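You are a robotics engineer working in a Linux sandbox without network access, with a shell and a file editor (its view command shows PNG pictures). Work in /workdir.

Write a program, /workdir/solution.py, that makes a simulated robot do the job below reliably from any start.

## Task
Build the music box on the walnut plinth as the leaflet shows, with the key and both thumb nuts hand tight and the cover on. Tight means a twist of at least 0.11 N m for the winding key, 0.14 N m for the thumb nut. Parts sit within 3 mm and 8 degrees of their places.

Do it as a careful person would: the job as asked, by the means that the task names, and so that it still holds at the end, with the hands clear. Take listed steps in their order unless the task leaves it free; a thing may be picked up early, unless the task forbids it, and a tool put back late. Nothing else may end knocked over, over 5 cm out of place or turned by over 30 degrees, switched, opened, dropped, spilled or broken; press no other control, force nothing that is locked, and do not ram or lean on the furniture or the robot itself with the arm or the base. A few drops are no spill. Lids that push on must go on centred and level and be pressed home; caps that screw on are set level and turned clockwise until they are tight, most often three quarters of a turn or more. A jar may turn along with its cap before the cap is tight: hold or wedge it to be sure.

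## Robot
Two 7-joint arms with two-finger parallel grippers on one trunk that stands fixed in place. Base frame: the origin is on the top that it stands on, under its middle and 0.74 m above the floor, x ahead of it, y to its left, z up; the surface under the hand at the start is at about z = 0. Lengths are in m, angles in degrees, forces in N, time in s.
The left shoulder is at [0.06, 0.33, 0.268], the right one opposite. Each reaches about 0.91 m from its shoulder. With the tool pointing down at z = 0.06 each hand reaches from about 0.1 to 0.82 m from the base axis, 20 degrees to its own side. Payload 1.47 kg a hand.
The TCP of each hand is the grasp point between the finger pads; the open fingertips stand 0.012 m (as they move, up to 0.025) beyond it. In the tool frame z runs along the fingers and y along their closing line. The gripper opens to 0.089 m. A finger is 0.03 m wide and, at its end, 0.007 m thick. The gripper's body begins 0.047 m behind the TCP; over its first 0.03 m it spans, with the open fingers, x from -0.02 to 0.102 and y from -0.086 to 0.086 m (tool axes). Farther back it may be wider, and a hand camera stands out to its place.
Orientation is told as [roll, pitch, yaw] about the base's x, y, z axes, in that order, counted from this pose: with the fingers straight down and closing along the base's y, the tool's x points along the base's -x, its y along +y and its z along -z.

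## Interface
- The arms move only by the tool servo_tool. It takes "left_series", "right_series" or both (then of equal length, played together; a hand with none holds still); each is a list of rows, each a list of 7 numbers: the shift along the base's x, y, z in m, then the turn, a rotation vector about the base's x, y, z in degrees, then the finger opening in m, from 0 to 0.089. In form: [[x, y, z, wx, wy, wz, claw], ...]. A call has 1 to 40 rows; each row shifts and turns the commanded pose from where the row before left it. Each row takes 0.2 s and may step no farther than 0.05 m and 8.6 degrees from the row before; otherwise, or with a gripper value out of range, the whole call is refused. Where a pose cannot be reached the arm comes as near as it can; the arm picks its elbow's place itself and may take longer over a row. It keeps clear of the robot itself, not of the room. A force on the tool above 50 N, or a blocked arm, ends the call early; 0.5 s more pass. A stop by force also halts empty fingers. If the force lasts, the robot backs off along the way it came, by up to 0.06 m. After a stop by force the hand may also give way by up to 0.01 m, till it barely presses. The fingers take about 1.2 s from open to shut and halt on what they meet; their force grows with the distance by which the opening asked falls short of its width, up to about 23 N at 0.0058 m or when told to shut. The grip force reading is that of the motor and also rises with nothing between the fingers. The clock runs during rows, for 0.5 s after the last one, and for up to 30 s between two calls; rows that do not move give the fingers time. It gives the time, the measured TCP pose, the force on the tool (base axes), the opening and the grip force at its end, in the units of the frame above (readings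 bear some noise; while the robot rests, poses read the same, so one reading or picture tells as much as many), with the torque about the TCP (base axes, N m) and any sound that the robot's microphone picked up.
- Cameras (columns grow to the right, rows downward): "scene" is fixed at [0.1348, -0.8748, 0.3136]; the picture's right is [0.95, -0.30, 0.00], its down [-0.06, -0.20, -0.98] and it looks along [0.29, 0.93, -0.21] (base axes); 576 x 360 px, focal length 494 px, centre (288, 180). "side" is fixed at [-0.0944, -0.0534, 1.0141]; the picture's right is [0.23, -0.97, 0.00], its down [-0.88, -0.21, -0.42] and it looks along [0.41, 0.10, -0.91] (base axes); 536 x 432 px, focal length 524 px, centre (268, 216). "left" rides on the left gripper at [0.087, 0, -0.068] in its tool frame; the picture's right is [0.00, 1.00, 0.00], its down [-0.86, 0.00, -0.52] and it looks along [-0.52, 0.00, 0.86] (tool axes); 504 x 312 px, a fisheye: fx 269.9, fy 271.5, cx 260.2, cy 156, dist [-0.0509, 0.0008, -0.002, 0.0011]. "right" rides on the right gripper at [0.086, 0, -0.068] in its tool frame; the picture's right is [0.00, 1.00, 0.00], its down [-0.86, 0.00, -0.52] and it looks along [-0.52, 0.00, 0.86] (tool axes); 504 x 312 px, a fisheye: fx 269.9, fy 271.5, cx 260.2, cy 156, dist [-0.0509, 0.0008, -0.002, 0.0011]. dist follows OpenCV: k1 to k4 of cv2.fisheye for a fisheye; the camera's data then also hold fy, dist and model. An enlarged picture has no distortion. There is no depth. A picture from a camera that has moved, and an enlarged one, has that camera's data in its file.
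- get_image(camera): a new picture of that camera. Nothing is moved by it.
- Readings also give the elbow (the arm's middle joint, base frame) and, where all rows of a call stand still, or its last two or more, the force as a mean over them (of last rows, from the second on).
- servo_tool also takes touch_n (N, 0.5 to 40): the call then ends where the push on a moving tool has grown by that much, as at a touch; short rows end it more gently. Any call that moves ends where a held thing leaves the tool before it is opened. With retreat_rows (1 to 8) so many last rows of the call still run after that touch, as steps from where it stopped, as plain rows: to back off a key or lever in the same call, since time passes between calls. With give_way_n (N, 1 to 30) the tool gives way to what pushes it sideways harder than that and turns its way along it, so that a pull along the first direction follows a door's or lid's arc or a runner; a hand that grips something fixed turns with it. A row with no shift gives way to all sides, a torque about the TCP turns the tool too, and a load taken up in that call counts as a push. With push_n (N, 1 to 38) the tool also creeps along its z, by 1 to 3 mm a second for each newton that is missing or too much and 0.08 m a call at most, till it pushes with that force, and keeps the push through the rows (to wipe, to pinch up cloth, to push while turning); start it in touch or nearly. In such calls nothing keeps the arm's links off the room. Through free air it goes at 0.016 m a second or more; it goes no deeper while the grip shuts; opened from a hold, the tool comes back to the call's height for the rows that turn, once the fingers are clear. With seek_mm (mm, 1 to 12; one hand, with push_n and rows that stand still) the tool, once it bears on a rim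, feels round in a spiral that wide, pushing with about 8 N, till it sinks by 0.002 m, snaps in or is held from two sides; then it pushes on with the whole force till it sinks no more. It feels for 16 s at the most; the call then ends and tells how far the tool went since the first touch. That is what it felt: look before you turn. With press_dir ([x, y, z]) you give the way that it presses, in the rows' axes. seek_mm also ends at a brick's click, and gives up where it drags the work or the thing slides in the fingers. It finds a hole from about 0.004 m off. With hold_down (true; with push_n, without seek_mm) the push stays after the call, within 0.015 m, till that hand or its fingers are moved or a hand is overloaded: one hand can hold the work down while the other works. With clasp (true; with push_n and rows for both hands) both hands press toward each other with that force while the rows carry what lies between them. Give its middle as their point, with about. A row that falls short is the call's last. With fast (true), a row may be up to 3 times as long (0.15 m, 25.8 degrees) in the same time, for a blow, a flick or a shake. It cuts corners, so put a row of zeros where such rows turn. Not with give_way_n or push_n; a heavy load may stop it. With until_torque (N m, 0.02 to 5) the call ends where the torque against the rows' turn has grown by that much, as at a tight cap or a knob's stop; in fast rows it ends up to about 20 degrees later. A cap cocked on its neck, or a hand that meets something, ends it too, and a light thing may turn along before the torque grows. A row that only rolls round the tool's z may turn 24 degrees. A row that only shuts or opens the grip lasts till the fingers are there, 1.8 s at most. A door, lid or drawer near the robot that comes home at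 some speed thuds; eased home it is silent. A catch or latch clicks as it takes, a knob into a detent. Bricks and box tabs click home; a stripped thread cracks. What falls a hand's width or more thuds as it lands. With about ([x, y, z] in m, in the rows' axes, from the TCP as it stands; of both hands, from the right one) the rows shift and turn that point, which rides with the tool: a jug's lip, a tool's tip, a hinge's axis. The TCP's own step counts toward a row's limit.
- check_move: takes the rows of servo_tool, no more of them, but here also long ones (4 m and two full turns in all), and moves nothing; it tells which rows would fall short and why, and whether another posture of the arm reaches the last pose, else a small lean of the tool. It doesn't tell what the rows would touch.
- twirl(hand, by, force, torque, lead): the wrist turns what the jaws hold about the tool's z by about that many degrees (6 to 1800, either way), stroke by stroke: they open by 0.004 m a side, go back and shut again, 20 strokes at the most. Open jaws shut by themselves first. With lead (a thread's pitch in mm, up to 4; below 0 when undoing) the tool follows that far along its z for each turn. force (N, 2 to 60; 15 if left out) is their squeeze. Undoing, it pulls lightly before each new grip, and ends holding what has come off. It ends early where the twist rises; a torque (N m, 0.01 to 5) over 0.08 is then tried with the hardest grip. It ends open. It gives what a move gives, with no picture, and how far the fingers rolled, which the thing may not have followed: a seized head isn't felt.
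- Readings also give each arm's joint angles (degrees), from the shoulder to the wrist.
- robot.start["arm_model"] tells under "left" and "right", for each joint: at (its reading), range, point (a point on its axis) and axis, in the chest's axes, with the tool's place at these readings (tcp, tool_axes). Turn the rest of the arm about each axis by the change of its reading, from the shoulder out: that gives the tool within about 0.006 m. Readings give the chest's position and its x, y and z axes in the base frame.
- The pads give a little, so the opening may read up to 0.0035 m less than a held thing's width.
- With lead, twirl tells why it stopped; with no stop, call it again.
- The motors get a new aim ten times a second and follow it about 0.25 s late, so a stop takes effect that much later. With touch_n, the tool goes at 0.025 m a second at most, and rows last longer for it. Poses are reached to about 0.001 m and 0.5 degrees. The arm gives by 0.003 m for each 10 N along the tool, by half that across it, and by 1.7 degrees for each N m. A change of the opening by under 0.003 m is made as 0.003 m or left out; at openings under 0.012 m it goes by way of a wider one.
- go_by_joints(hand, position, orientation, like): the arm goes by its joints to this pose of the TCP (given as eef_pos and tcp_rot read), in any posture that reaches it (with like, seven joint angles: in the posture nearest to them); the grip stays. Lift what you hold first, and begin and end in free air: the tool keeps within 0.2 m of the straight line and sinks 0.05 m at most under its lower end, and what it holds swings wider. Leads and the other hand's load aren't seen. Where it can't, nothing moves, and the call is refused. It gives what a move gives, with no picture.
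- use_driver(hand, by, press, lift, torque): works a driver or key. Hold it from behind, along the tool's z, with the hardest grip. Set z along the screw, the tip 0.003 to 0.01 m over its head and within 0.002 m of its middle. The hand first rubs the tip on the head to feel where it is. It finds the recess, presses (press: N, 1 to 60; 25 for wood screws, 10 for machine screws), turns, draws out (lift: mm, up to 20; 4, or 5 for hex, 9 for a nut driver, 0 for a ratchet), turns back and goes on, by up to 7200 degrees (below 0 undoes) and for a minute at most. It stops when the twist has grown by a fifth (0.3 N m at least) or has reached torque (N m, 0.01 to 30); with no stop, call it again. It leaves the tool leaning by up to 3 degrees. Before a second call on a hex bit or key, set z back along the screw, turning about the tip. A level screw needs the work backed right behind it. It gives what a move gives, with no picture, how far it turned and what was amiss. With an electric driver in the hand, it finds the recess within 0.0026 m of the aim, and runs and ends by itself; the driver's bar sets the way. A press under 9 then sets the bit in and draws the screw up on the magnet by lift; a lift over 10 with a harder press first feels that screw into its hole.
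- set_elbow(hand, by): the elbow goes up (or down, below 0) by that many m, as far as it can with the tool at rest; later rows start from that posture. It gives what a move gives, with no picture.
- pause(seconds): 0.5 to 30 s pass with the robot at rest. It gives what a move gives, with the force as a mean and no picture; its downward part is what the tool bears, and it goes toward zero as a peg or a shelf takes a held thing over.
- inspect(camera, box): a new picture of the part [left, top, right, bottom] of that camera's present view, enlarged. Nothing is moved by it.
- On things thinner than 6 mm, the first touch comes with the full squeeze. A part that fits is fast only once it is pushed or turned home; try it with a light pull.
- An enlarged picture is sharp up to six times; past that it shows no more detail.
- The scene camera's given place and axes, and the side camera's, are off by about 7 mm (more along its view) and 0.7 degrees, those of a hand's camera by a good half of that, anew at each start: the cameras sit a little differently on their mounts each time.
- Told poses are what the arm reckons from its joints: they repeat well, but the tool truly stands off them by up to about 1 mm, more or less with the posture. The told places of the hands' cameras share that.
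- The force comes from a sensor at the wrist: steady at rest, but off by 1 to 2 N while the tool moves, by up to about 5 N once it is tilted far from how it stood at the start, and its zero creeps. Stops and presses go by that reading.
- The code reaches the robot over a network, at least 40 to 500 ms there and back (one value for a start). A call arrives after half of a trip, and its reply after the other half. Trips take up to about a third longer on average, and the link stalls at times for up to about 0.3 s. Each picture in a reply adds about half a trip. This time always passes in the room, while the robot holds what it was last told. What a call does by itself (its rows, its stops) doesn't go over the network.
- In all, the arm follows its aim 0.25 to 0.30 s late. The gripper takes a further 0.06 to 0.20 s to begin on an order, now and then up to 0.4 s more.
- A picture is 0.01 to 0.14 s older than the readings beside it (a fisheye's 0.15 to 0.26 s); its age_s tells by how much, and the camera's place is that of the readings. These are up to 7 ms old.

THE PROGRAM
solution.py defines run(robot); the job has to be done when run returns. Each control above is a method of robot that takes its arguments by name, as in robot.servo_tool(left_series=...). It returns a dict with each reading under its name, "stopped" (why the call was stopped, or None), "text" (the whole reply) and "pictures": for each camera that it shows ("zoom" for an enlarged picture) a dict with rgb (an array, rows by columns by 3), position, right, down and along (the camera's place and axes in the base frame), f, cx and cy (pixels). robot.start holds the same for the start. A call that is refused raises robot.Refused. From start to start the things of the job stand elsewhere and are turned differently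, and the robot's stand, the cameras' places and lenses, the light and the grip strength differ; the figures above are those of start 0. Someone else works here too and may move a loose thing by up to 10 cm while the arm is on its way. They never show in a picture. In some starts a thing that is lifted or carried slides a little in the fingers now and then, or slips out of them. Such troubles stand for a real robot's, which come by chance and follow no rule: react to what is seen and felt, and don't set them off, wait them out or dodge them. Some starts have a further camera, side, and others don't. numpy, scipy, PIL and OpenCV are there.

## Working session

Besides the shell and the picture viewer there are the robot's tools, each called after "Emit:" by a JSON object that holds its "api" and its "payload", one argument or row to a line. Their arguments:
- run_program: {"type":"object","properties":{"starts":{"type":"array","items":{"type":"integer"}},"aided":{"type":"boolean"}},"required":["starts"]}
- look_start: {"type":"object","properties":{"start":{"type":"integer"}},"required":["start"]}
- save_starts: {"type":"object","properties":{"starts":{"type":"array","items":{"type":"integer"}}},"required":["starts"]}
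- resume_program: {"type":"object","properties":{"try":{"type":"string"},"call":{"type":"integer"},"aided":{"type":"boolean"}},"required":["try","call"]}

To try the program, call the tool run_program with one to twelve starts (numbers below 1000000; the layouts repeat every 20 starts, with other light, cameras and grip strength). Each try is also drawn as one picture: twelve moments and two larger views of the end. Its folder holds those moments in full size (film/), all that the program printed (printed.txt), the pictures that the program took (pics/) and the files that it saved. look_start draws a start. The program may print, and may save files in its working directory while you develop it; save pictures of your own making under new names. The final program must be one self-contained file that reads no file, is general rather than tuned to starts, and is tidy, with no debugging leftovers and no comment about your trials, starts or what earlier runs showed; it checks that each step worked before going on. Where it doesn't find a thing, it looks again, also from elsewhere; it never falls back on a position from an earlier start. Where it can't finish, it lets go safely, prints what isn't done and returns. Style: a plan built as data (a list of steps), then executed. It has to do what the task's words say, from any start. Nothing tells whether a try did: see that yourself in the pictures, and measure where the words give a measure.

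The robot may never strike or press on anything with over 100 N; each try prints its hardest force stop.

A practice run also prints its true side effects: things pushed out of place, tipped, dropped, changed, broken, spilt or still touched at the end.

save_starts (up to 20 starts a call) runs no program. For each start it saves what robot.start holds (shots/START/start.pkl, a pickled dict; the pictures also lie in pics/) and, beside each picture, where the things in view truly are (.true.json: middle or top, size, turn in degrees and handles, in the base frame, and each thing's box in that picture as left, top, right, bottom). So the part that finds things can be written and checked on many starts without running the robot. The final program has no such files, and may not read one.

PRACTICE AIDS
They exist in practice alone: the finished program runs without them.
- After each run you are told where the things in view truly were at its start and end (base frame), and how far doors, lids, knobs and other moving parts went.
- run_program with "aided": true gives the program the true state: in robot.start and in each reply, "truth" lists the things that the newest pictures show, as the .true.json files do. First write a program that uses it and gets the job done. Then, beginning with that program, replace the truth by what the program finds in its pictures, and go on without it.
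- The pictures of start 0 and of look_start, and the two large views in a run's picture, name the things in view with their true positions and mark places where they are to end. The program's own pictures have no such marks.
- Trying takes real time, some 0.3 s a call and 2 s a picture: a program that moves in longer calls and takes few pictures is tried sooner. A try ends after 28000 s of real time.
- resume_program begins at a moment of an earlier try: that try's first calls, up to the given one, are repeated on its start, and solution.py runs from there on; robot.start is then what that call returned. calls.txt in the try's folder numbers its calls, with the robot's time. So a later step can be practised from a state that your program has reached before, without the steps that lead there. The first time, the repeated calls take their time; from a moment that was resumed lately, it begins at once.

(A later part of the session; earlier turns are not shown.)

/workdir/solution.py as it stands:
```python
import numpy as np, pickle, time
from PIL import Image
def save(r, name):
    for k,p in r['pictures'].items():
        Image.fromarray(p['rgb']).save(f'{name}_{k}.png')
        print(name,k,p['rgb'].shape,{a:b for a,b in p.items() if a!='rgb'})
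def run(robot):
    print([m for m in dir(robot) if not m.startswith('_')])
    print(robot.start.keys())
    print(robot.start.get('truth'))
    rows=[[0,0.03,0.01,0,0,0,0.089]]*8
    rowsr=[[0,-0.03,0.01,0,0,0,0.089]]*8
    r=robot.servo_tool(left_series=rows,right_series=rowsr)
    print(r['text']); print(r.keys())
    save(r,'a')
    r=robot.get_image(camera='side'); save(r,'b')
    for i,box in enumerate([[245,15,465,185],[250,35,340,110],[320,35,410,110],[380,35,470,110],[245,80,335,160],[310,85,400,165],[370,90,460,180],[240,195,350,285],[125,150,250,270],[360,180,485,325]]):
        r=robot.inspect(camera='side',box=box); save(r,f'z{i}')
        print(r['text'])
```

```bash
cd /workdir; ls -R runs | head -80; head -c 6000 runs/002_start0/printed.txt; cat runs/002_start0/calls.txt
```

```text
runs:
002_start0

runs/002_start0:
b_side.png
calls.txt
film
film.png
pics
printed.txt
solution.py
z0_zoom.png
z1_zoom.png
z2_zoom.png
z3_zoom.png
z4_zoom.png
z5_zoom.png
z6_zoom.png
z7_zoom.png
z8_zoom.png
z9_zoom.png

runs/002_start0/film:
00_0s.png
01_0s.png
02_0s.png
03_5s.png
04_5s.png
05_5s.png
06_5s.png
07_5s.png
08_5s.png
09_9s.png
10_9s.png
11_9s.png

runs/002_start0/pics:
000_left.json
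000_left.png
000_right.json
000_right.png
000_scene.json
000_scene.png
000_side.json
000_side.png
002_side.json
002_side.png
003_zoom.json
003_zoom.png
004_zoom.json
004_zoom.png
005_zoom.json
005_zoom.png
006_zoom.json
006_zoom.png
008_zoom.json
008_zoom.png
009_zoom.json
009_zoom.png
010_zoom.json
010_zoom.png
011_zoom.json
011_zoom.png
012_zoom.json
012_zoom.png
013_zoom.json
013_zoom.png
['Refused', 'start']
dict_keys(['stopped', 'text', 'time_s', 'left_eef_pos', 'left_tcp_rot', 'left_force', 'left_wrist_torque', 'left_grip_width', 'left_grasp_force', 'left_joint angles', 'left_elbow', 'right_eef_pos', 'right_tcp_rot', 'right_force', 'right_wrist_torque', 'right_grip_width', 'right_grasp_force', 'right_joint angles', 'right_elbow', 'chest position', 'chest axes', 'truth', 'pictures', 'arm_model'])
[{'name': 'walnut plinth', 'centre': [0.321, -0.014, 0.03], 'size': [0.19, 0.11, 0.06], 'yaw': -104.0, 'tilt': 0, 'foot_top_z': [0.0, 0.06]}, {'name': 'bedplate', 'centre': [0.404, 0.207, 0.025], 'size': [0.15, 0.058, 0.03], 'yaw': 14.0, 'tilt': 7, 'foot_top_z': [0.0, 0.051]}, {'name': 'spring barrel', 'centre': [0.218, 0.292, 0.013], 'size': [0.033, 0.031, 0.016], 'yaw': 134.0, 'tilt': 18, 'foot_top_z': [-0.002, 0.027]}, {'name': 'pinned cylinder', 'centre': [0.323, -0.225, 0.024], 'size': [0.088, 0.022, 0.022], 'yaw': -90.0, 'tilt': 0, 'foot_top_z': [0.013, 0.035]}, {'name': 'fan governor', 'centre': [0.21, 0.359, 0.017], 'size': [0.014, 0.026, 0.034], 'yaw': 83.0, 'tilt': 0, 'foot_top_z': [0.0, 0.034]}, {'name': 'steel comb', 'centre': [0.324, -0.328, 0.021], 'size': [0.07, 0.028, 0.01], 'yaw': -90.0, 'tilt': 0, 'foot_top_z': [0.016, 0.026]}, {'name': 'clear cover', 'centre': [0.417, -0.278, 0.047], 'size': [0.17, 0.09, 0.077], 'yaw': 89.0, 'tilt': 0, 'foot_top_z': [0.008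, 0.085]}, {'name': 'winding key', 'centre': [0.25, 0.158, 0.013], 'size': [0.034, 0.012, 0.023], 'yaw': -56.0, 'tilt': 106, 'foot_top_z': [0.004, 0.022]}, {'name': 'thumb nut', 'centre': [0.277, -0.226, 0.017], 'size': [0.022, 0.022, 0.018], 'yaw': 29.0, 'tilt': 0, 'foot_top_z': [0.008, 0.026]}, {'name': 'thumb nut', 'centre': [0.26, -0.31, 0.017], 'size': [0.022, 0.022, 0.018], 'yaw': -90.0, 'tilt': 0, 'foot_top_z': [0.008, 0.026]}, {'name': 'music box leaflet', 'centre': [0.608, -0.069, 0.133], 'size': [0.42, 0.193, 0.265], 'yaw': -88.0, 'tilt': 0, 'foot_top_z': [0.0, 0.265]}, {'name': 'movement board', 'centre': [0.325, 0.22, 0.009], 'size': [0.2, 0.19, 0.017], 'yaw': -90.0, 'tilt': 0, 'foot_top_z': [0.0, 0.017]}, {'name': 'cover board', 'centre': [0.345, -0.27, 0.016], 'size': [0.22, 0.23, 0.031], 'yaw': -90.0, 'tilt': 0, 'foot_top_z': [0.0, 0.031]}, {'name': 'pen pot', 'centre': [0.65, 0.48, 0.049], 'size': [0.08, 0.08, 0.098], 'yaw': -70.0, 'tilt': 0, 'foot_top_z': [0.0, 0.098]}]
time_s: 2.3
left_eef_pos: [0.4205, 0.4334, 0.3394]
left_tcp_rot: [-0.1, 0.0, 0.0]
left_force: [-0.2, -0.3, -0.2]
left_wrist_torque: [0.06, -0.03, 0.01]
left_grip_width: 0.0889
left_grasp_force: 0.0
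left_joint angles: [43.0, -31.4, -44.5, 117.8, -21.4, 86.1, -175.5]
left_elbow: [-0.003, 0.4392, 0.5381]
right_eef_pos: [0.4406, -0.3815, 0.344]
right_tcp_rot: [0.1, 0.0, 0.0]
right_force: [0.2, -0.2, -0.2]
right_wrist_torque: [0.03, 0.02, -0.01]
right_grip_width: 0.0889
right_grasp_force: 0.0
right_joint angles: [66.5, -38.3, -52.6, 114.5, -29.4, 90.9, -159.8]
right_elbow: [0.0361, -0.4901, 0.5181]
left joints allow a turn about the tool's z of: [50.0, -360.0]
right joints allow a turn about the tool's z of: [360.0, -50.0]
chest position: [0.0001, 0.0, 0.2682]
chest axes: [[1.0, -0.0001, 0.0], [0.0001, 1.0, 0.0], [0.0, 0.0, 1.0]]
dict_keys(['stopped', 'text', 'time_s', 'left_eef_pos', 'left_tcp_rot', 'left_force', 'left_wrist_torque', 'left_grip_width', 'left_grasp_force', 'left_joint angles', 'left_elbow', 'right_eef_pos', 'right_tcp_rot', 'right_force', 'right_wrist_torque', 'right_grip_width', 'right_grasp_force', 'right_joint angles', 'right_elbow', "left joints allow a turn about the tool's z of", "right joints allow a turn about the tool's z of", 'chest position', 'chest axes', 'truth', 'pictures'])
b side (432, 536, 3) {'position': array([-0.0944, -0.0534,  1.0141]), 'right': array([ 0.2266, -0.974 ,  0.    ]), 'down': array([-0.8822, -0.2053, -0.4239]), 'along': array([ 0.4128,  0.0961, -0.9057]), 'f': 523.6, 'cx': 268.0, 'cy': 216.0, 'age_s': 0.014}
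z0 zoom (432, 536, 3) {'position': array([-0.0944, -0.0534,  1.0141]), 'right': array([ 0.2266, -0.974 ,  0.    ]), 'down': array([-0.8822, -0.2053, -0.4239]), 'along': array([ 0.4128,  0.0961, -0.9057]), 'f': 1275.6, 'cx': 56.0, 'cy': 498.6, 'age_s': 0.035}
2.44 times; it has an f, cx and cy of its own
z1 zoom (432, 536, 3) {'position': array([-0.0944, -0.0534,  1.0141]), 'right': array([ 0.2266, -0.974 ,  0.    ]), 'down': array([-0.8822, -0.2053, -0.4239]), 'along': array([ 0.4128,  0.0961, -0.9057]), 'f': 3015.7, 'cx': 112.5, 'cy': 1042.6, 'age_s': 0.044}
5.76 times; it has an f, cx and cy of its own
z2 zoom (432, 536, 3) {'position': array([-0.0944, -0.0534,  1.0141]), 'right': array([ 0.2266, -0.974 ,  0.    ]), 'down': array([-0.8822, -0.2053, -0.4239]), 'along': array([ 0.4128,  0.0961, -0.9057]), 'f': 3015.7, 'cx': -290.7, 'cy': 1042.6, 'age_s': 0.029}
5.76 times; it has an f, cx and cy of its own
z3 zoom (432, 536, 3) {'position': array([-0.0944, -0.0534,  1.0141]), 'right': array([ 0.2266, -0.974 ,  0.    ]), 'down': array([-0.8822, -0.2053, -0.4239]), 'along': array([ 0.4128,  0.0961, -0.9057]), 'f': 3015.7, 'cx': -636.3, 'cy': 1042.6, 'age_s': 0.024}
5.76 times; it has an f, cx and cy of its own
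z4 zoom (432, 536, 3) {'position': array([-0.0944, -0.0534,  1.0141]), 'right': array([ 0.2266, -0.974 ,  0.    ]), 'down': array([-0.8822, -0.2053, -0.4239]), 'along': array([ 0.4128,  0.0961, -0.9057]), 'f': 2827.2, 'cx': 149.2, 'cy': 734.4, 'age_s': 0.012}
5.40 times; it has an f, cx and cy of its own
z5 zoom (432, 536, 3) {'position': array([-0.0944, -0.0534,  1.0141]), 'right': array([ 0.2266, -0.974 ,  0.    ]), 'down': array([-0.8822, -0.2053, -0.4239]), 'along': array([ 0.4128,  0.0961, -0.9057]), 'f': 2827.2, 'cx': -201.8, 'cy': 707.4, 'age_s': 0.031}
5.40 times; it has an f, cx and cy of its own
z6 zoom (432, 536, 3) {'position': array([-0.0944, -0.0534,  1.0141]), 'right': array([ 0.2266, -0.974 ,  0.    ]), 'down': array([-0.8822, -0.2053, -0.4239]), 'along': a1 2.3 s servo_tool
2 2.6 s get_image
3 3.2 s inspect
4 3.9 s inspect
5 4.5 s inspect
6 5.1 s inspect
7 5.7 s inspect
8 6.3 s inspect
9 6.9 s inspect
10 7.5 s inspect
11 8.1 s inspect
12 8.7 s inspect
```

```bash
cd /workdir; cat > montage.py <<'E'
import sys
from PIL import Image
def montage(files, out, cols=2, scale=1.0):
    ims=[Image.open(f).convert('RGB') if isinstance(f,str) else Image.fromarray(f) for f in files]
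    ims=[i.resize((int(i.width*scale),int(i.height*scale)),Image.LANCZOS) for i in ims]
    w=max(i.width for i in ims); h=max(i.height for i in ims)
    rows=(len(ims)+cols-1)//cols
    M=Image.new('RGB',(w*cols,h*rows))
    for k,i in enumerate(ims): M.paste(i,((k%cols)*w,(k//cols)*h))
    M.save(out)
if __name__=='__main__':
    montage(sys.argv[4:], sys.argv[1], int(sys.argv[2]), float(sys.argv[3]))
E
cd runs/002_start0; python3 ../../montage.py /tmp/m1.png 3 1.0 z1_zoom.png z2_zoom.png z3_zoom.png z4_zoom.png z5_zoom.png z6_zoom.png;  python3 ../../montage.py /tmp/m2.png 2 1.3 z0_zoom.png z7_zoom.png z8_zoom.png z9_zoom.png
```

```text
(no output)
```

View /tmp/m1.png

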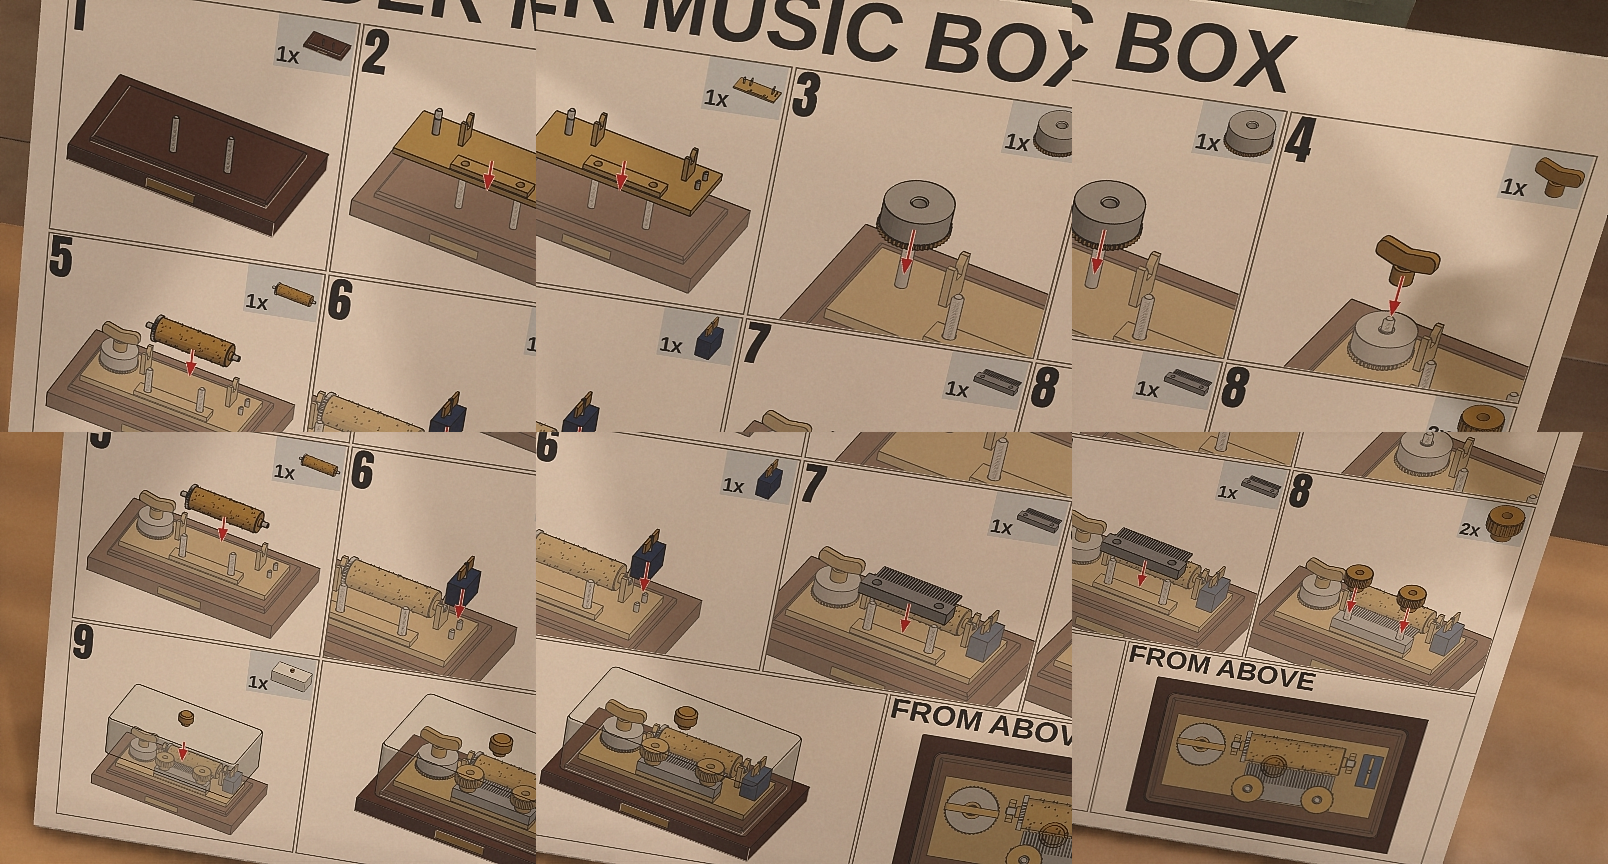

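View /tmp/m2.png

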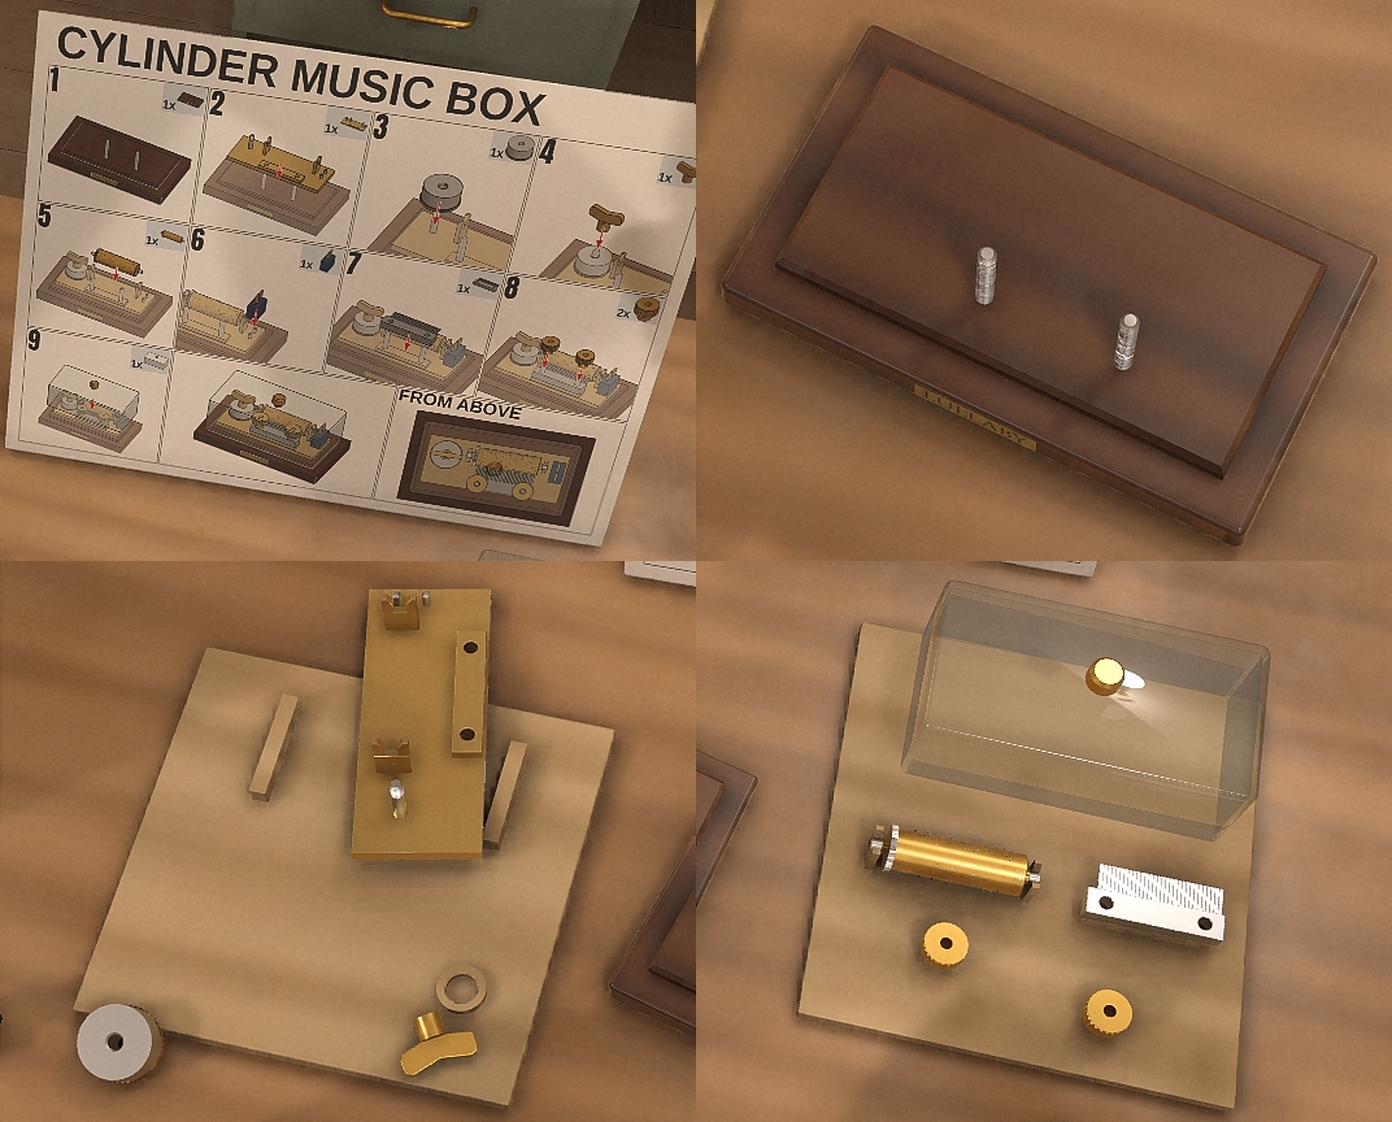

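```bash
cd /workdir; python3 - <<'E'
import pickle
from montage import montage
ims=[pickle.load(open(f'shots/{s}/start.pkl','rb'))['pictures']['side']['rgb'] for s in range(20)]
print([i.shape for i in ims])
montage(ims,'/tmp/m1.png',5,0.75)
ims=[pickle.load(open(f'shots/{s}/start.pkl','rb'))['pictures']['left']['rgb'] for s in range(20)]
print([i.shape for i in ims])
montage(ims,'/tmp/m2.png',5,0.75)
for s in range(20):
    p=pickle.load(open(f'shots/{s}/start.pkl','rb'))['pictures']
    print(s,{k:p['left'][k] for k in('f','fy','cx','cy','dist')}, p['scene']['position'], p['side']['position'])
E
```

```text
[(432, 536, 3), (432, 536, 3), (432, 536, 3), (432, 536, 3), (432, 536, 3), (432, 536, 3), (432, 536, 3), (432, 536, 3), (432, 536, 3), (432, 536, 3), (432, 536, 3), (432, 536, 3), (432, 536, 3), (432, 536, 3), (432, 536, 3), (432, 536, 3), (432, 536, 3), (432, 536, 3), (432, 536, 3), (432, 536, 3)]
[(312, 504, 3), (312, 504, 3), (312, 504, 3), (312, 504, 3), (312, 504, 3), (312, 504, 3), (312, 504, 3), (312, 504, 3), (312, 504, 3), (312, 504, 3), (312, 504, 3), (312, 504, 3), (312, 504, 3), (312, 504, 3), (312, 504, 3), (312, 504, 3), (312, 504, 3), (312, 504, 3), (312, 504, 3), (312, 504, 3)]
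0 {'f': 269.9, 'fy': 271.5, 'cx': 260.2, 'cy': 156.0, 'dist': array([-0.0509,  0.0008, -0.002 ,  0.0011])} [ 0.1348 -0.8748  0.3136] [-0.0944 -0.0534  1.0141]
1 {'f': 269.9, 'fy': 271.5, 'cx': 260.2, 'cy': 156.0, 'dist': array([-0.0509,  0.0008, -0.002 ,  0.0011])} [ 0.1922 -0.8229  0.4437] [-0.0047  0.2021  0.9762]
2 {'f': 269.9, 'fy': 271.5, 'cx': 260.2, 'cy': 156.0, 'dist': array([-0.0509,  0.0008, -0.002 ,  0.0011])} [ 0.8126 -0.5719  0.5235] [-0.0405 -0.0885  1.0759]
3 {'f': 269.9, 'fy': 271.5, 'cx': 260.2, 'cy': 156.0, 'dist': array([-0.0509,  0.0008, -0.002 ,  0.0011])} [ 0.6601 -0.9298  0.3902] [-0.257   0.0421  1.4398]
4 {'f': 269.9, 'fy': 271.5, 'cx': 260.2, 'cy': 156.0, 'dist': array([-0.0509,  0.0008, -0.002 ,  0.0011])} [ 0.8545 -0.7258  0.3851] [-0.0659 -0.1668  1.0609]
5 {'f': 269.9, 'fy': 271.5, 'cx': 260.2, 'cy': 156.0, 'dist': array([-0.0509,  0.0008, -0.002 ,  0.0011])} [ 0.4598 -0.9657  0.3522] [-0.1435 -0.526   0.9143]
6 {'f': 269.9, 'fy': 271.5, 'cx': 260.2, 'cy': 156.0, 'dist': array([-0.0509,  0.0008, -0.002 ,  0.0011])} [0.8851 0.4294 0.546 ] [-0.0245  0.0045  1.0968]
7 {'f': 269.9, 'fy': 271.5, 'cx': 260.2, 'cy': 156.0, 'dist': array([-0.0509,  0.0008, -0.002 ,  0.0011])} [ 0.5254 -0.8453  0.3912] [-0.0357 -0.0222  1.0086]
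8 {'f': 269.9, 'fy': 271.5, 'cx': 260.2, 'cy': 156.0, 'dist': array([-0.0509,  0.0008, -0.002 ,  0.0011])} [ 0.8787 -0.6219  0.4754] [-0.0921  0.0212  1.0246]
9 {'f': 269.9, 'fy': 271.5, 'cx': 260.2, 'cy': 156.0, 'dist': array([-0.0509,  0.0008, -0.002 ,  0.0011])} [ 0.8589 -0.7221  0.4262] [-0.0464  0.0555  1.075 ]
10 {'f': 269.9, 'fy': 271.5, 'cx': 260.2, 'cy': 156.0, 'dist': array([-0.0509,  0.0008, -0.002 ,  0.0011])} [ 0.9223 -0.6263  0.5578] [-0.023   0.1041  1.0828]
11 {'f': 269.9, 'fy': 271.5, 'cx': 260.2, 'cy': 156.0, 'dist': array([-0.0509,  0.0008, -0.002 ,  0.0011])} [ 0.5473 -0.947   0.5002] [-0.0036 -0.007   1.0673]
12 {'f': 269.9, 'fy': 271.5, 'cx': 260.2, 'cy': 156.0, 'dist': array([-0.0509,  0.0008, -0.002 ,  0.0011])} [0.8416 0.5177 0.5501] [-0.0481 -0.0024  1.0676]
13 {'f': 269.9, 'fy': 271.5, 'cx': 260.2, 'cy': 156.0, 'dist': array([-0.0509,  0.0008, -0.002 ,  0.0011])} [ 0.2051 -0.8165  0.536 ] [-0.4609 -1.2357  1.0092]
14 {'f': 269.9, 'fy': 271.5, 'cx': 260.2, 'cy': 156.0, 'dist': array([-0.0509,  0.0008, -0.002 ,  0.0011])} [ 0.5562 -0.866   0.5437] [-0.0563  0.0789  1.08  ]
15 {'f': 269.9, 'fy': 271.5, 'cx': 260.2, 'cy': 156.0, 'dist': array([-0.0509,  0.0008, -0.002 ,  0.0011])} [ 0.2227 -0.8566  0.4809] [-0.0413 -0.2443  0.9913]
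16 {'f': 269.9, 'fy': 271.5, 'cx': 260.2, 'cy': 156.0, 'dist': array([-0.0509,  0.0008, -0.002 ,  0.0011])} [ 0.5087 -1.26    0.5956] [-0.1553 -0.211   1.0734]
17 {'f': 269.9, 'fy': 271.5, 'cx': 260.2, 'cy': 156.0, 'dist': array([-0.0509,  0.0008, -0.002 ,  0.0011])} [0.8386 0.537  0.5324] [-0.1109 -0.1212  1.0022]
18 {'f': 269.9, 'fy': 271.5, 'cx': 260.2, 'cy': 156.0, 'dist': array([-0.0509,  0.0008, -0.002 ,  0.0011])} [ 0.3399 -0.9518  0.3959] [-0.008  -0.2167  1.0378]
19 {'f': 269.9, 'fy': 271.5, 'cx': 260.2, 'cy': 156.0, 'dist': array([-0.0509,  0.0008, -0.002 ,  0.0011])} [ 0.0882 -0.9525  0.4216] [-0.0232  0.1458  1.0001]
```

View /tmp/m1.png

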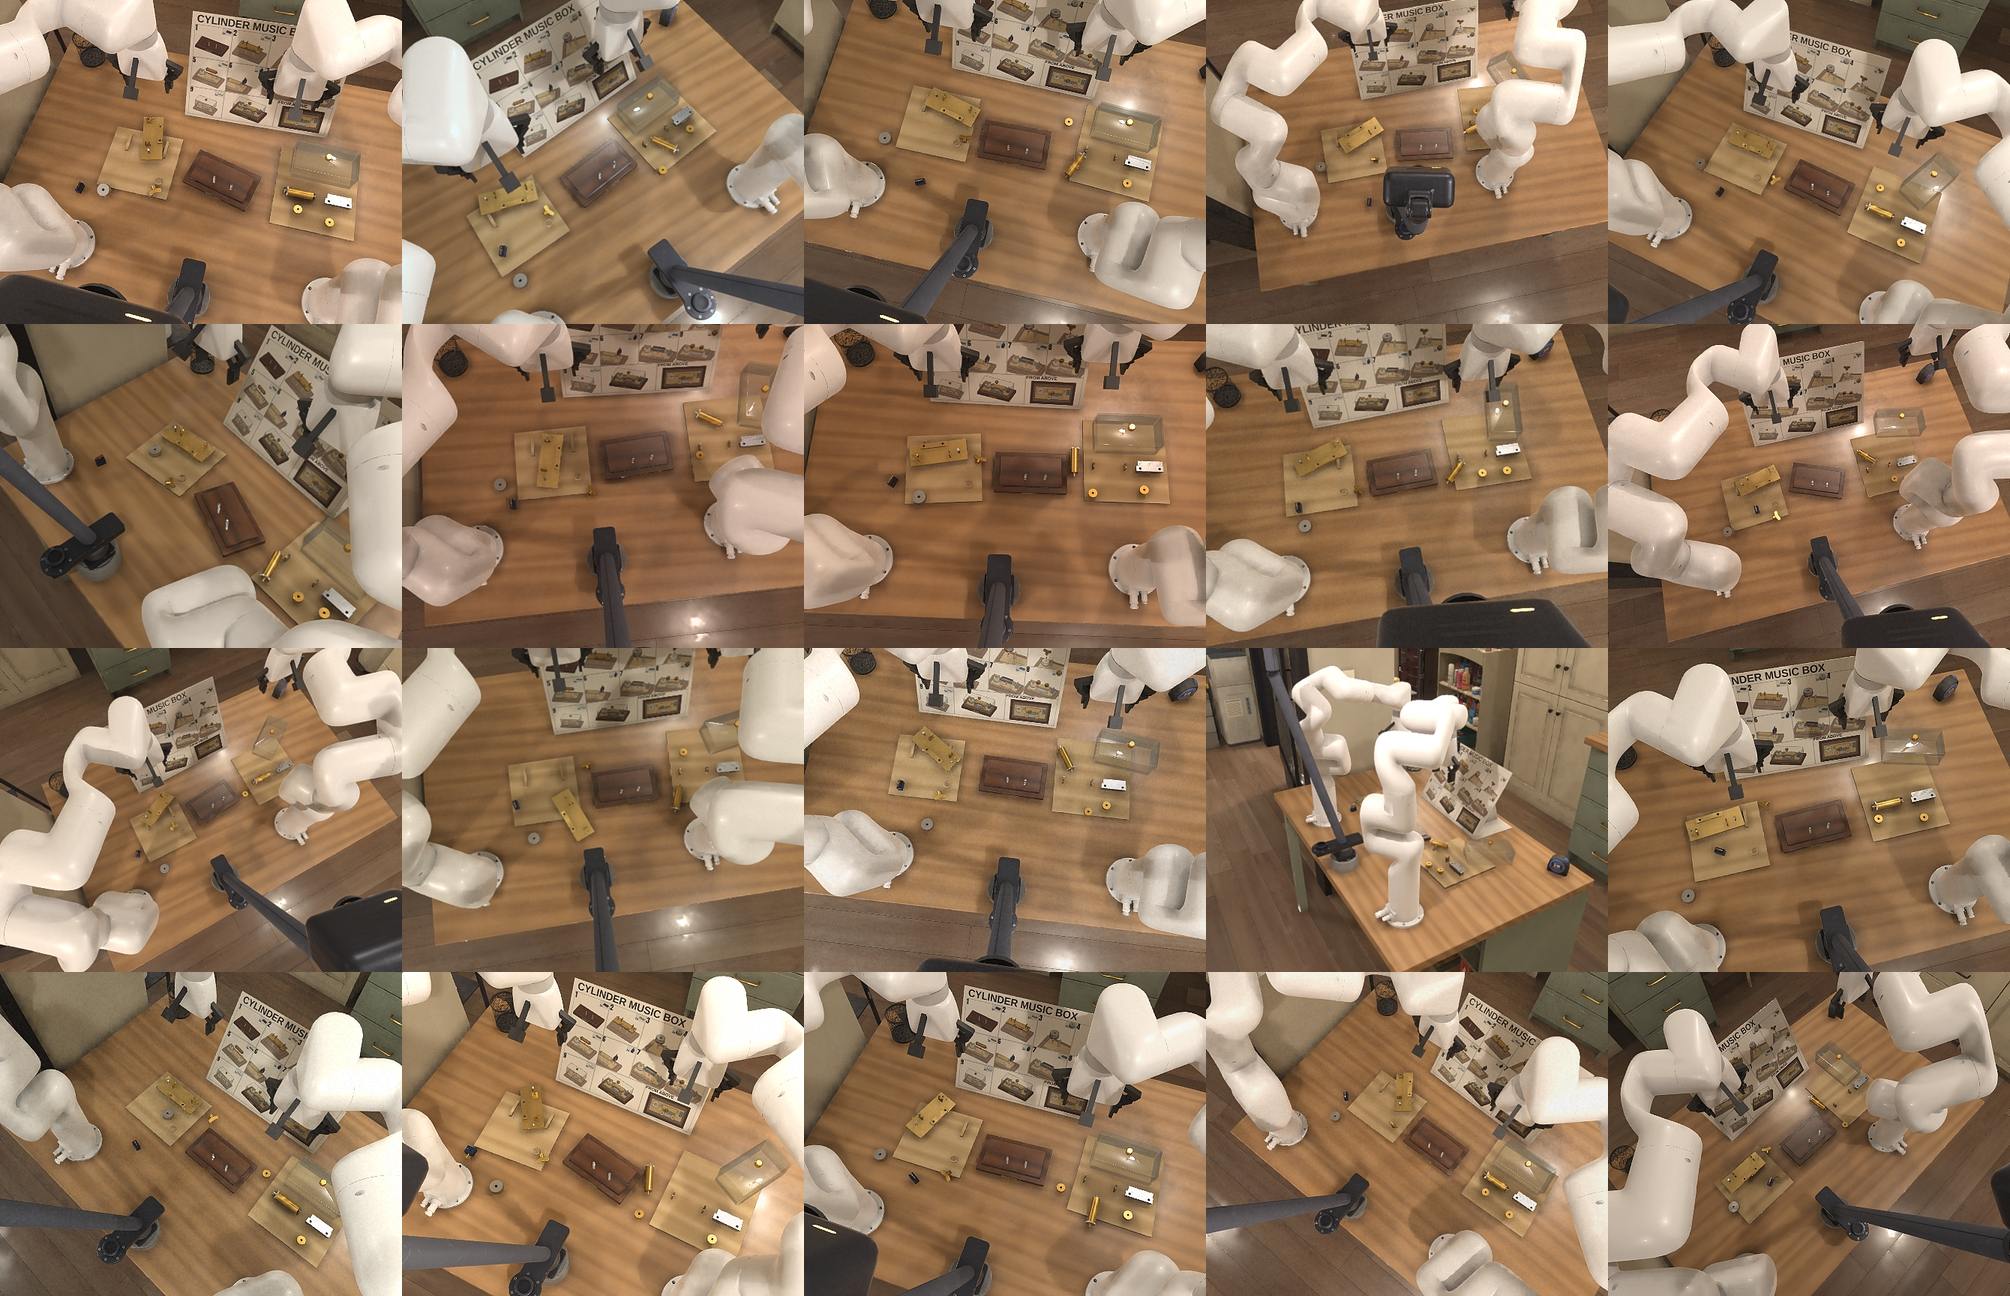

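View /tmp/m2.png

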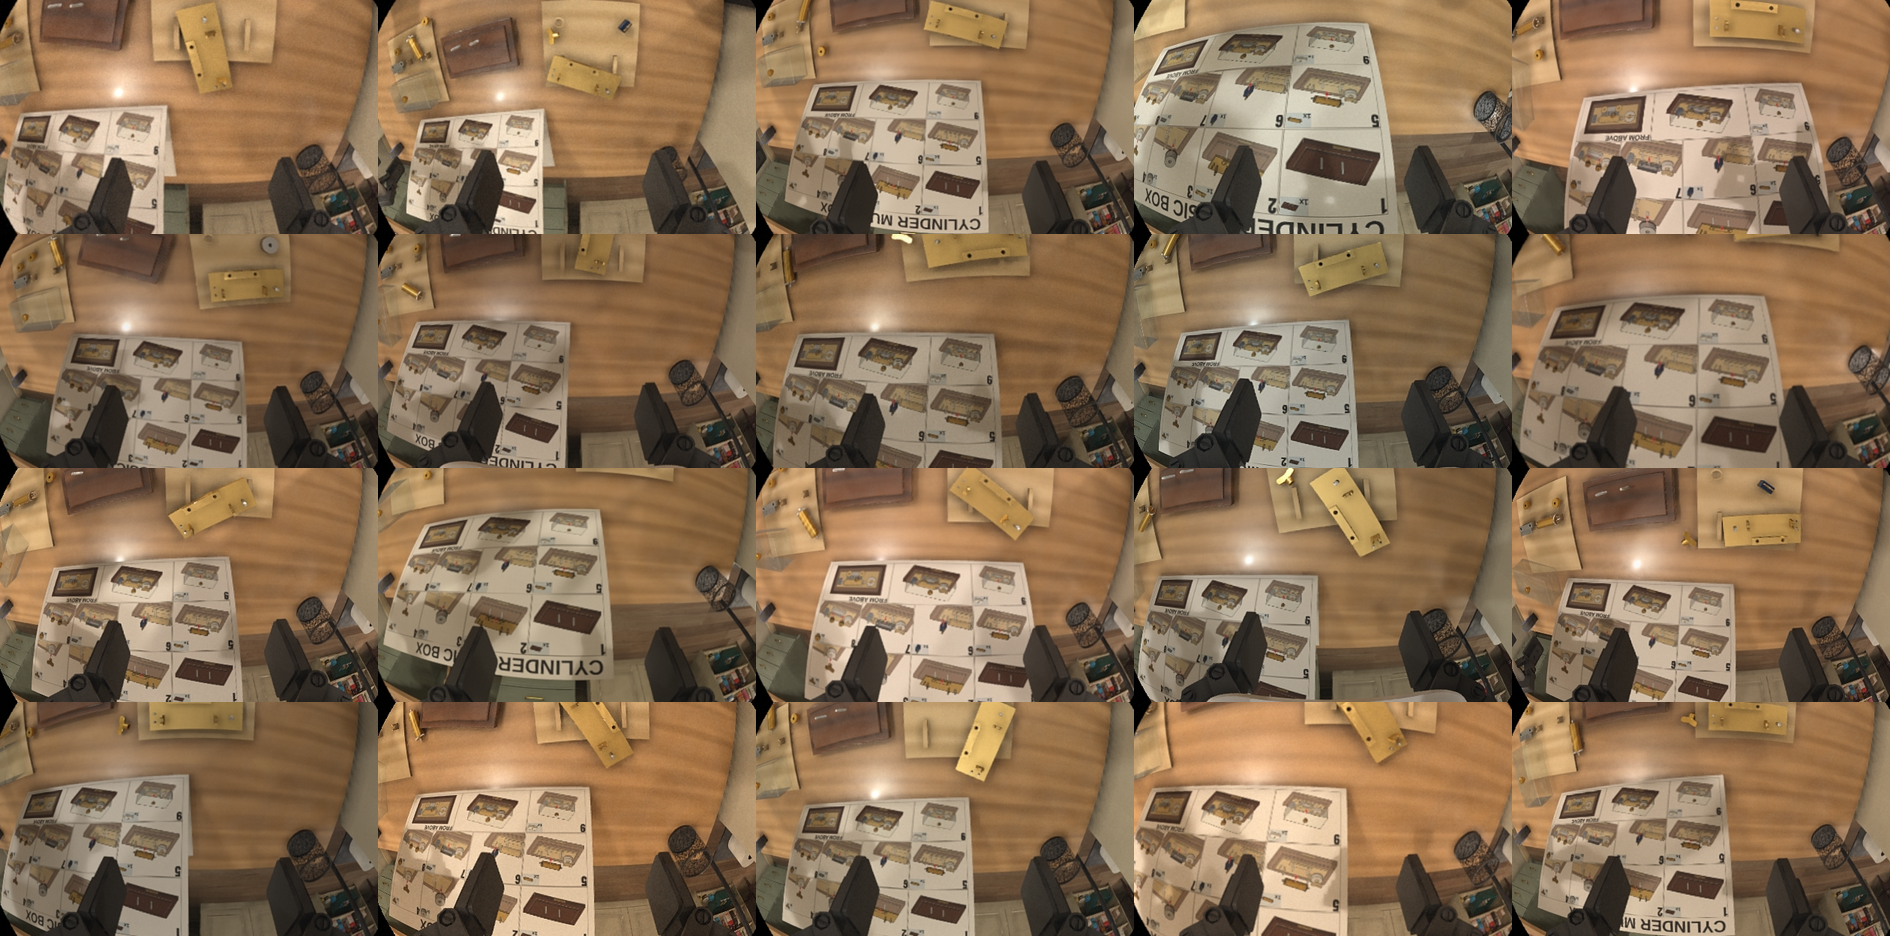

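```bash
mkdir -p /workdir/dev; cd /workdir; cat > dev/xlib.py <<'E'
import numpy as np, pickle, time, os
from PIL import Image
from scipy.spatial.transform import Rotation as Rot
R0=np.diag([-1.,1,-1])
def rv(v): return Rot.from_rotvec(np.asarray(v,float),degrees=True).as_matrix()
def rpy(r): return Rot.from_euler('xyz',r,degrees=True).as_matrix()@R0
def torpy(R): return Rot.from_matrix(R@R0).as_euler('xyz',degrees=True).tolist()
CAMP=np.array([0.0865,0,-0.068]); ca=np.radians(31.16)
CAMR=np.array([[0,1,0],[-np.cos(ca),0,-np.sin(ca)],[-np.sin(ca),0,np.cos(ca)]]).T
class X:
    def __init__(s,robot):
        s.r=robot; s.last=robot.start; s.grip={h:robot.start[h+'_grip_width'] for h in('left','right')}; s.shots=[]
    def call(s,name,**k):
        t=time.time(); r=getattr(s.r,name)(**k)
        if 'left_eef_pos' in r: s.last=r
        s.dt=time.time()-t
        return r
    def pose(s,h): return np.array(s.last[h+'_eef_pos']), rpy(s.last[h+'_tcp_rot'])
    def rows(s,h,p,R,g=None,step=0.03,rstep=7):
        p0,Ra=s.pose(h)
        if g is not None: s.grip[h]=g
        d=np.array(p)-p0; w=Rot.from_matrix(R@Ra.T).as_rotvec(degrees=True)
        n=int(max(1,np.ceil(np.linalg.norm(d)/step),np.ceil(np.linalg.norm(w)/rstep)))
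        return [[*(d/n),*(w/n),min(0.089,s.grip[h])]]*n
    def move(s,h,p,R=None,g=None,step=0.03,rstep=7,**k):
        if R is None: R=s.pose(h)[1]
        rows=s.rows(h,p,R,g,step,rstep)
        while rows:
            r=s.call('servo_tool',**{h+'_series':[list(map(float,x)) for x in rows[:40]]},**k); rows=rows[40:]
            if r['stopped']: print('stopped:',r['stopped']); break
        return r
    def setgrip(s,h,g):
        s.grip[h]=g
        return s.call('servo_tool',**{h+'_series':[[0,0,0,0,0,0,g]]})
    def shot(s,h,name,at=None,zoom=3):
        if at is None:
            r=s.call('get_image',camera=h); p=r['pictures'][h]
        else:
            tp,tR=s.pose(h); c=(tR@CAMR).T@(np.array(at)-tp-tR@CAMP)
            rr=np.hypot(c[0],c[1]); th=np.arctan2(rr,c[2]); td=th*(1-0.0509*th**2)
            u=260.2+269.9*td*c[0]/max(rr,1e-9); v=156+271.5*td*c[1]/max(rr,1e-9)
            w,hh=252/zoom,156/zoom
            u=np.clip(u,w,504-w); v=np.clip(v,hh,312-hh)
            r=s.call('inspect',camera=h,box=[float(u-w),float(v-hh),float(u+w),float(v+hh)]); p=r['pictures']['zoom']
        p=dict(p); p['name']=name; p['hand']=h; p['tcp']=s.pose(h); p['text']=r['text']; p['width']=s.last[h+'_grip_width']; p['joints']=s.last[h+'_joint angles']; p['truth']=r.get('truth')
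        s.shots.append(p); Image.fromarray(p['rgb']).save(name+'.png')
        return p
    def dump(s): pickle.dump(s.shots,open('shots.pkl','wb'))
    def state(s,h,tag=''):
        r=s.last
        print(tag,'t',r['time_s'],r[h+'_eef_pos'],r[h+'_tcp_rot'],'F',r[h+'_force'],'T',r[h+'_wrist_torque'],'w',r[h+'_grip_width'],r[h+'_grasp_force'],'q',r[h+'_joint angles'],r['stopped'],'%.2fs'%s.dt)
def camto(at,dist,yaw,lean):
    """tool pose that puts the camera `dist` from `at`, looking at it; lean is the tool's pitch"""
    R=rv([0,0,yaw])@rv([0,lean,0])@R0
    c=np.array(at)-dist*(R@CAMR[:,2])
    return c-R@CAMP,R
E
cat > dev/e1.py <<'E'
def run(robot):
    print(os.getcwd(), os.cpu_count(), os.listdir('.'))
    x=X(robot)
    t=time.time(); a=np.random.rand(1000,1000); 
    for i in range(20): np.sin(a)
    print('cpu',time.time()-t)
    h='left'
    x.move(h,[0.25,0.15,0.25],R0); x.state(h)
    x.call('pause',seconds=1); x.state(h)
    x.move(h,[0.25,0.15,0.25],R0); x.state(h)
    x.call('pause',seconds=1); x.state(h)
    for d in (0.0002,0.0002,0.0005,0.0005,-0.0005,0.001,-0.001):
        x.call('servo_tool',left_series=[[d,0,0,0,0,0,0.089]]); x.state(h,str(d))
    for tgt,yaw in (([0.159,0.332,0.03],0),([0.159,0.332,0.03],180),([0.159,0.332,0.03],90),([0.04,0.098,0.03],0),([0.04,0.098,0.03],-90),([0.3,0.0,0.03],-170),([0.3,0.0,0.03],170)):
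        p0,Ra=x.pose(h)
        r=x.call('check_move',left_series=[[*map(float,np.array(tgt)-p0)][:2]+[0,0,0,yaw,0.089],[0,0,tgt[2]-p0[2],0,0,0,0.089]])
        print(tgt,yaw,r['text'],{k:v for k,v in r.items() if k not in('text','truth')},x.dt)
    p=x.shot(h,'full'); print(x.dt,{k:v for k,v in p.items() if k not in('rgb','truth')})
    for z,at in ((2,[0.25,0.158,0.013]),(3,[0.404,0.207,0.025]),(6,[0.404,0.207,0.025]),(4,[0.321,-0.014,0.03]),(1,[0.3,0.15,0.03])):
        p=x.shot(h,f'zoom{z}',at,z); print(x.dt,{k:v for k,v in p.items() if k not in('rgb','truth')})
    # fingertip length against the opening
    for g in (0.089,0.07,0.058,0.045,0.033,0.022,0.014,0.006,0.0):
        x.move(h,[0.17,0.05,0.04],R0); x.setgrip(h,g); x.state(h,f'grip {g}')
        x.move(h,[0.17,0.05,0.0],R0,step=0.002,touch_n=2); x.state(h,f'  touch')
        if g in(0.089,0.045,0.022,0.0): x.shot(h,f'finger{g}')
    print(x.last['text'])
    x.move(h,[0.2,0.1,0.2],R0)
    x.dump()
E
cat dev/xlib.py dev/e1.py > solution.py
```

```text
(no output)
```

Emit:
{"api": "run_program", "payload": {
  "starts": [0],
  "aided": true
}}

```text
start 0: the program ran to its end; ended at 75 s after 56 calls; force stops 0; side effects: none; picture: runs/003_start0/film.png
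truly, at the start (base frame, m): walnut plinth middle [0.321, -0.014, 0.03], turned -104.0 degrees; bedplate middle [0.404, 0.207, 0.025], turned 14.0 degrees; spring barrel middle [0.218, 0.292, 0.013], turned 134.0 degrees; pinned cylinder middle [0.323, -0.225, 0.024], turned -90.0 degrees; fan governor middle [0.21, 0.359, 0.017], turned 83.0 degrees; steel comb middle [0.324, -0.328, 0.021], turned -90.0 degrees; clear cover middle [0.417, -0.278, 0.047], turned 89.0 degrees; winding key middle [0.25, 0.158, 0.013], turned -56.0 degrees; thumb nut middle [0.277, -0.226, 0.017], turned 29.0 degrees; thumb nut middle [0.26, -0.31, 0.017], turned -90.0 degrees; music box leaflet middle [0.608, -0.069, 0.133], turned -88.0 degrees; movement board middle [0.325, 0.22, 0.009], turned -90.0 degrees; cover board middle [0.345, -0.27, 0.016], turned -90.0 degrees; pen pot middle [0.65, 0.48, 0.049], turned -70.0 degrees
truly, at the end (base frame, m): walnut plinth middle [0.321, -0.014, 0.03], turned -104.0 degrees; bedplate middle [0.404, 0.207, 0.025], turned 14.0 degrees; spring barrel middle [0.218, 0.292, 0.013], turned 134.0 degrees; pinned cylinder middle [0.323, -0.225, 0.024], turned -90.0 degrees; fan governor middle [0.21, 0.359, 0.017], turned 83.0 degrees; steel comb middle [0.324, -0.328, 0.021], turned -90.0 degrees; clear cover middle [0.417, -0.278, 0.047], turned 89.0 degrees; winding key middle [0.25, 0.158, 0.013], turned -56.0 degrees; thumb nut middle [0.277, -0.226, 0.017], turned 29.0 degrees; thumb nut middle [0.26, -0.31, 0.017], turned -90.0 degrees; music box leaflet middle [0.608, -0.069, 0.133], turned -88.0 degrees; movement board middle [0.325, 0.22, 0.009], turned -90.0 degrees; cover board middle [0.345, -0.27, 0.016], turned -90.0 degrees
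.4, 1.1] T [0.05, 0.02, 0.0] w 0.0141 0.1 q [51.0, -4.6, 18.5, 163.4, 4.0, 21.0, -114.4] stopped in row 9 (left hand): the force on the tool changed by as much as was asked; the commanded pose now lies on the row's line, as far along as the tool got 1.79s
grip 0.006 t 64.1 [0.1699, 0.0499, 0.0404] [0.0, 0.0, 0.4] F [0.3, -0.4, 0.4] T [0.07, 0.04, 0.0] w 0.0061 0.0 q [51.7, -8.5, 18.3, 163.2, 6.3, 24.9, -115.4] None 0.86s
stopped: stopped in row 10 (left hand): the force on the tool changed by as much as was asked; the commanded pose now lies on the row's line, as far along as the tool got
  touch t 67.0 [0.1701, 0.0495, 0.0249] [0.0, 0.0, -0.1] F [0.1, -0.2, 0.8] T [0.04, -0.02, -0.01] w 0.0061 0.0 q [50.9, -4.4, 18.7, 163.3, 4.0, 21.0, -114.3] stopped in row 10 (left hand): the force on the tool changed by as much as was asked; the commanded pose now lies on the row's line, as far along as the tool got 2.07s
grip 0.0 t 69.4 [0.1695, 0.051, 0.0398] [0.0, 0.0, -0.1] F [0.5, -0.2, 0.4] T [0.05, 0.06, 0.0] w 0.0 18.9 q [51.7, -8.5, 18.4, 163.4, 6.4, 24.8, -115.9] None 1.07s
stopped: stopped in row 10 (left hand): the force on the tool changed by as much as was asked; the commanded pose now lies on the row's line, as far along as the tool got
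  touch t 72.1 [0.1696, 0.0506, 0.0244] [0.1, 0.0, -0.1] F [0.1, -0.5, 0.6] T [0.06, -0.01, 0.0] w 0.0 18.9 q [50.8, -4.5, 18.8, 163.5, 4.0, 20.8, -114.3] stopped in row 10 (left hand): the force on the tool changed by as much as was asked; the commanded pose now lies on the row's line, as far along as the tool got 2.16s
time_s: 72.1
left_eef_pos: [0.1696, 0.0506, 0.0244]
left_tcp_rot: [0.1, 0.0, -0.1]
left_force: [0.1, -0.5, 0.6]
left_wrist_torque: [0.06, -0.01, 0.0]
left_grip_width: 0.0
left_grasp_force: 18.9
left_joint angles: [50.8, -4.5, 18.8, 163.5, 4.0, 20.8, -114.3]
left_elbow: [0.0641, 0.299, 0.5638]
right_eef_pos: [0.4404, -0.1411, 0.2637]
right_tcp_rot: [0.0, 0.1, 0.0]
right_force: [-0.3, -0.3, 0.1]
right_wrist_torque: [0.04, -0.05, 0.0]
right_grip_width: 0.0889
right_grasp_force: 0.0
right_joint angles: [83.4, -16.5, -51.5, 121.2, -13.7, 69.8, -142.2]
right_elbow: [0.095, -0.3859, 0.5581]
left joints allow a turn about the tool's z of: [60.0, -330.0]
chest position: [0.0001, 0.0, 0.2682]
chest axes: [[1.0, 0.0, 0.0], [0.0, 1.0, 0.0], [0.0, 0.0, 1.0]]
stopped in row 10 (left hand): the force on the tool changed by as much as was asked; the commanded pose now lies on the row's line, as far along as the tool got
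```

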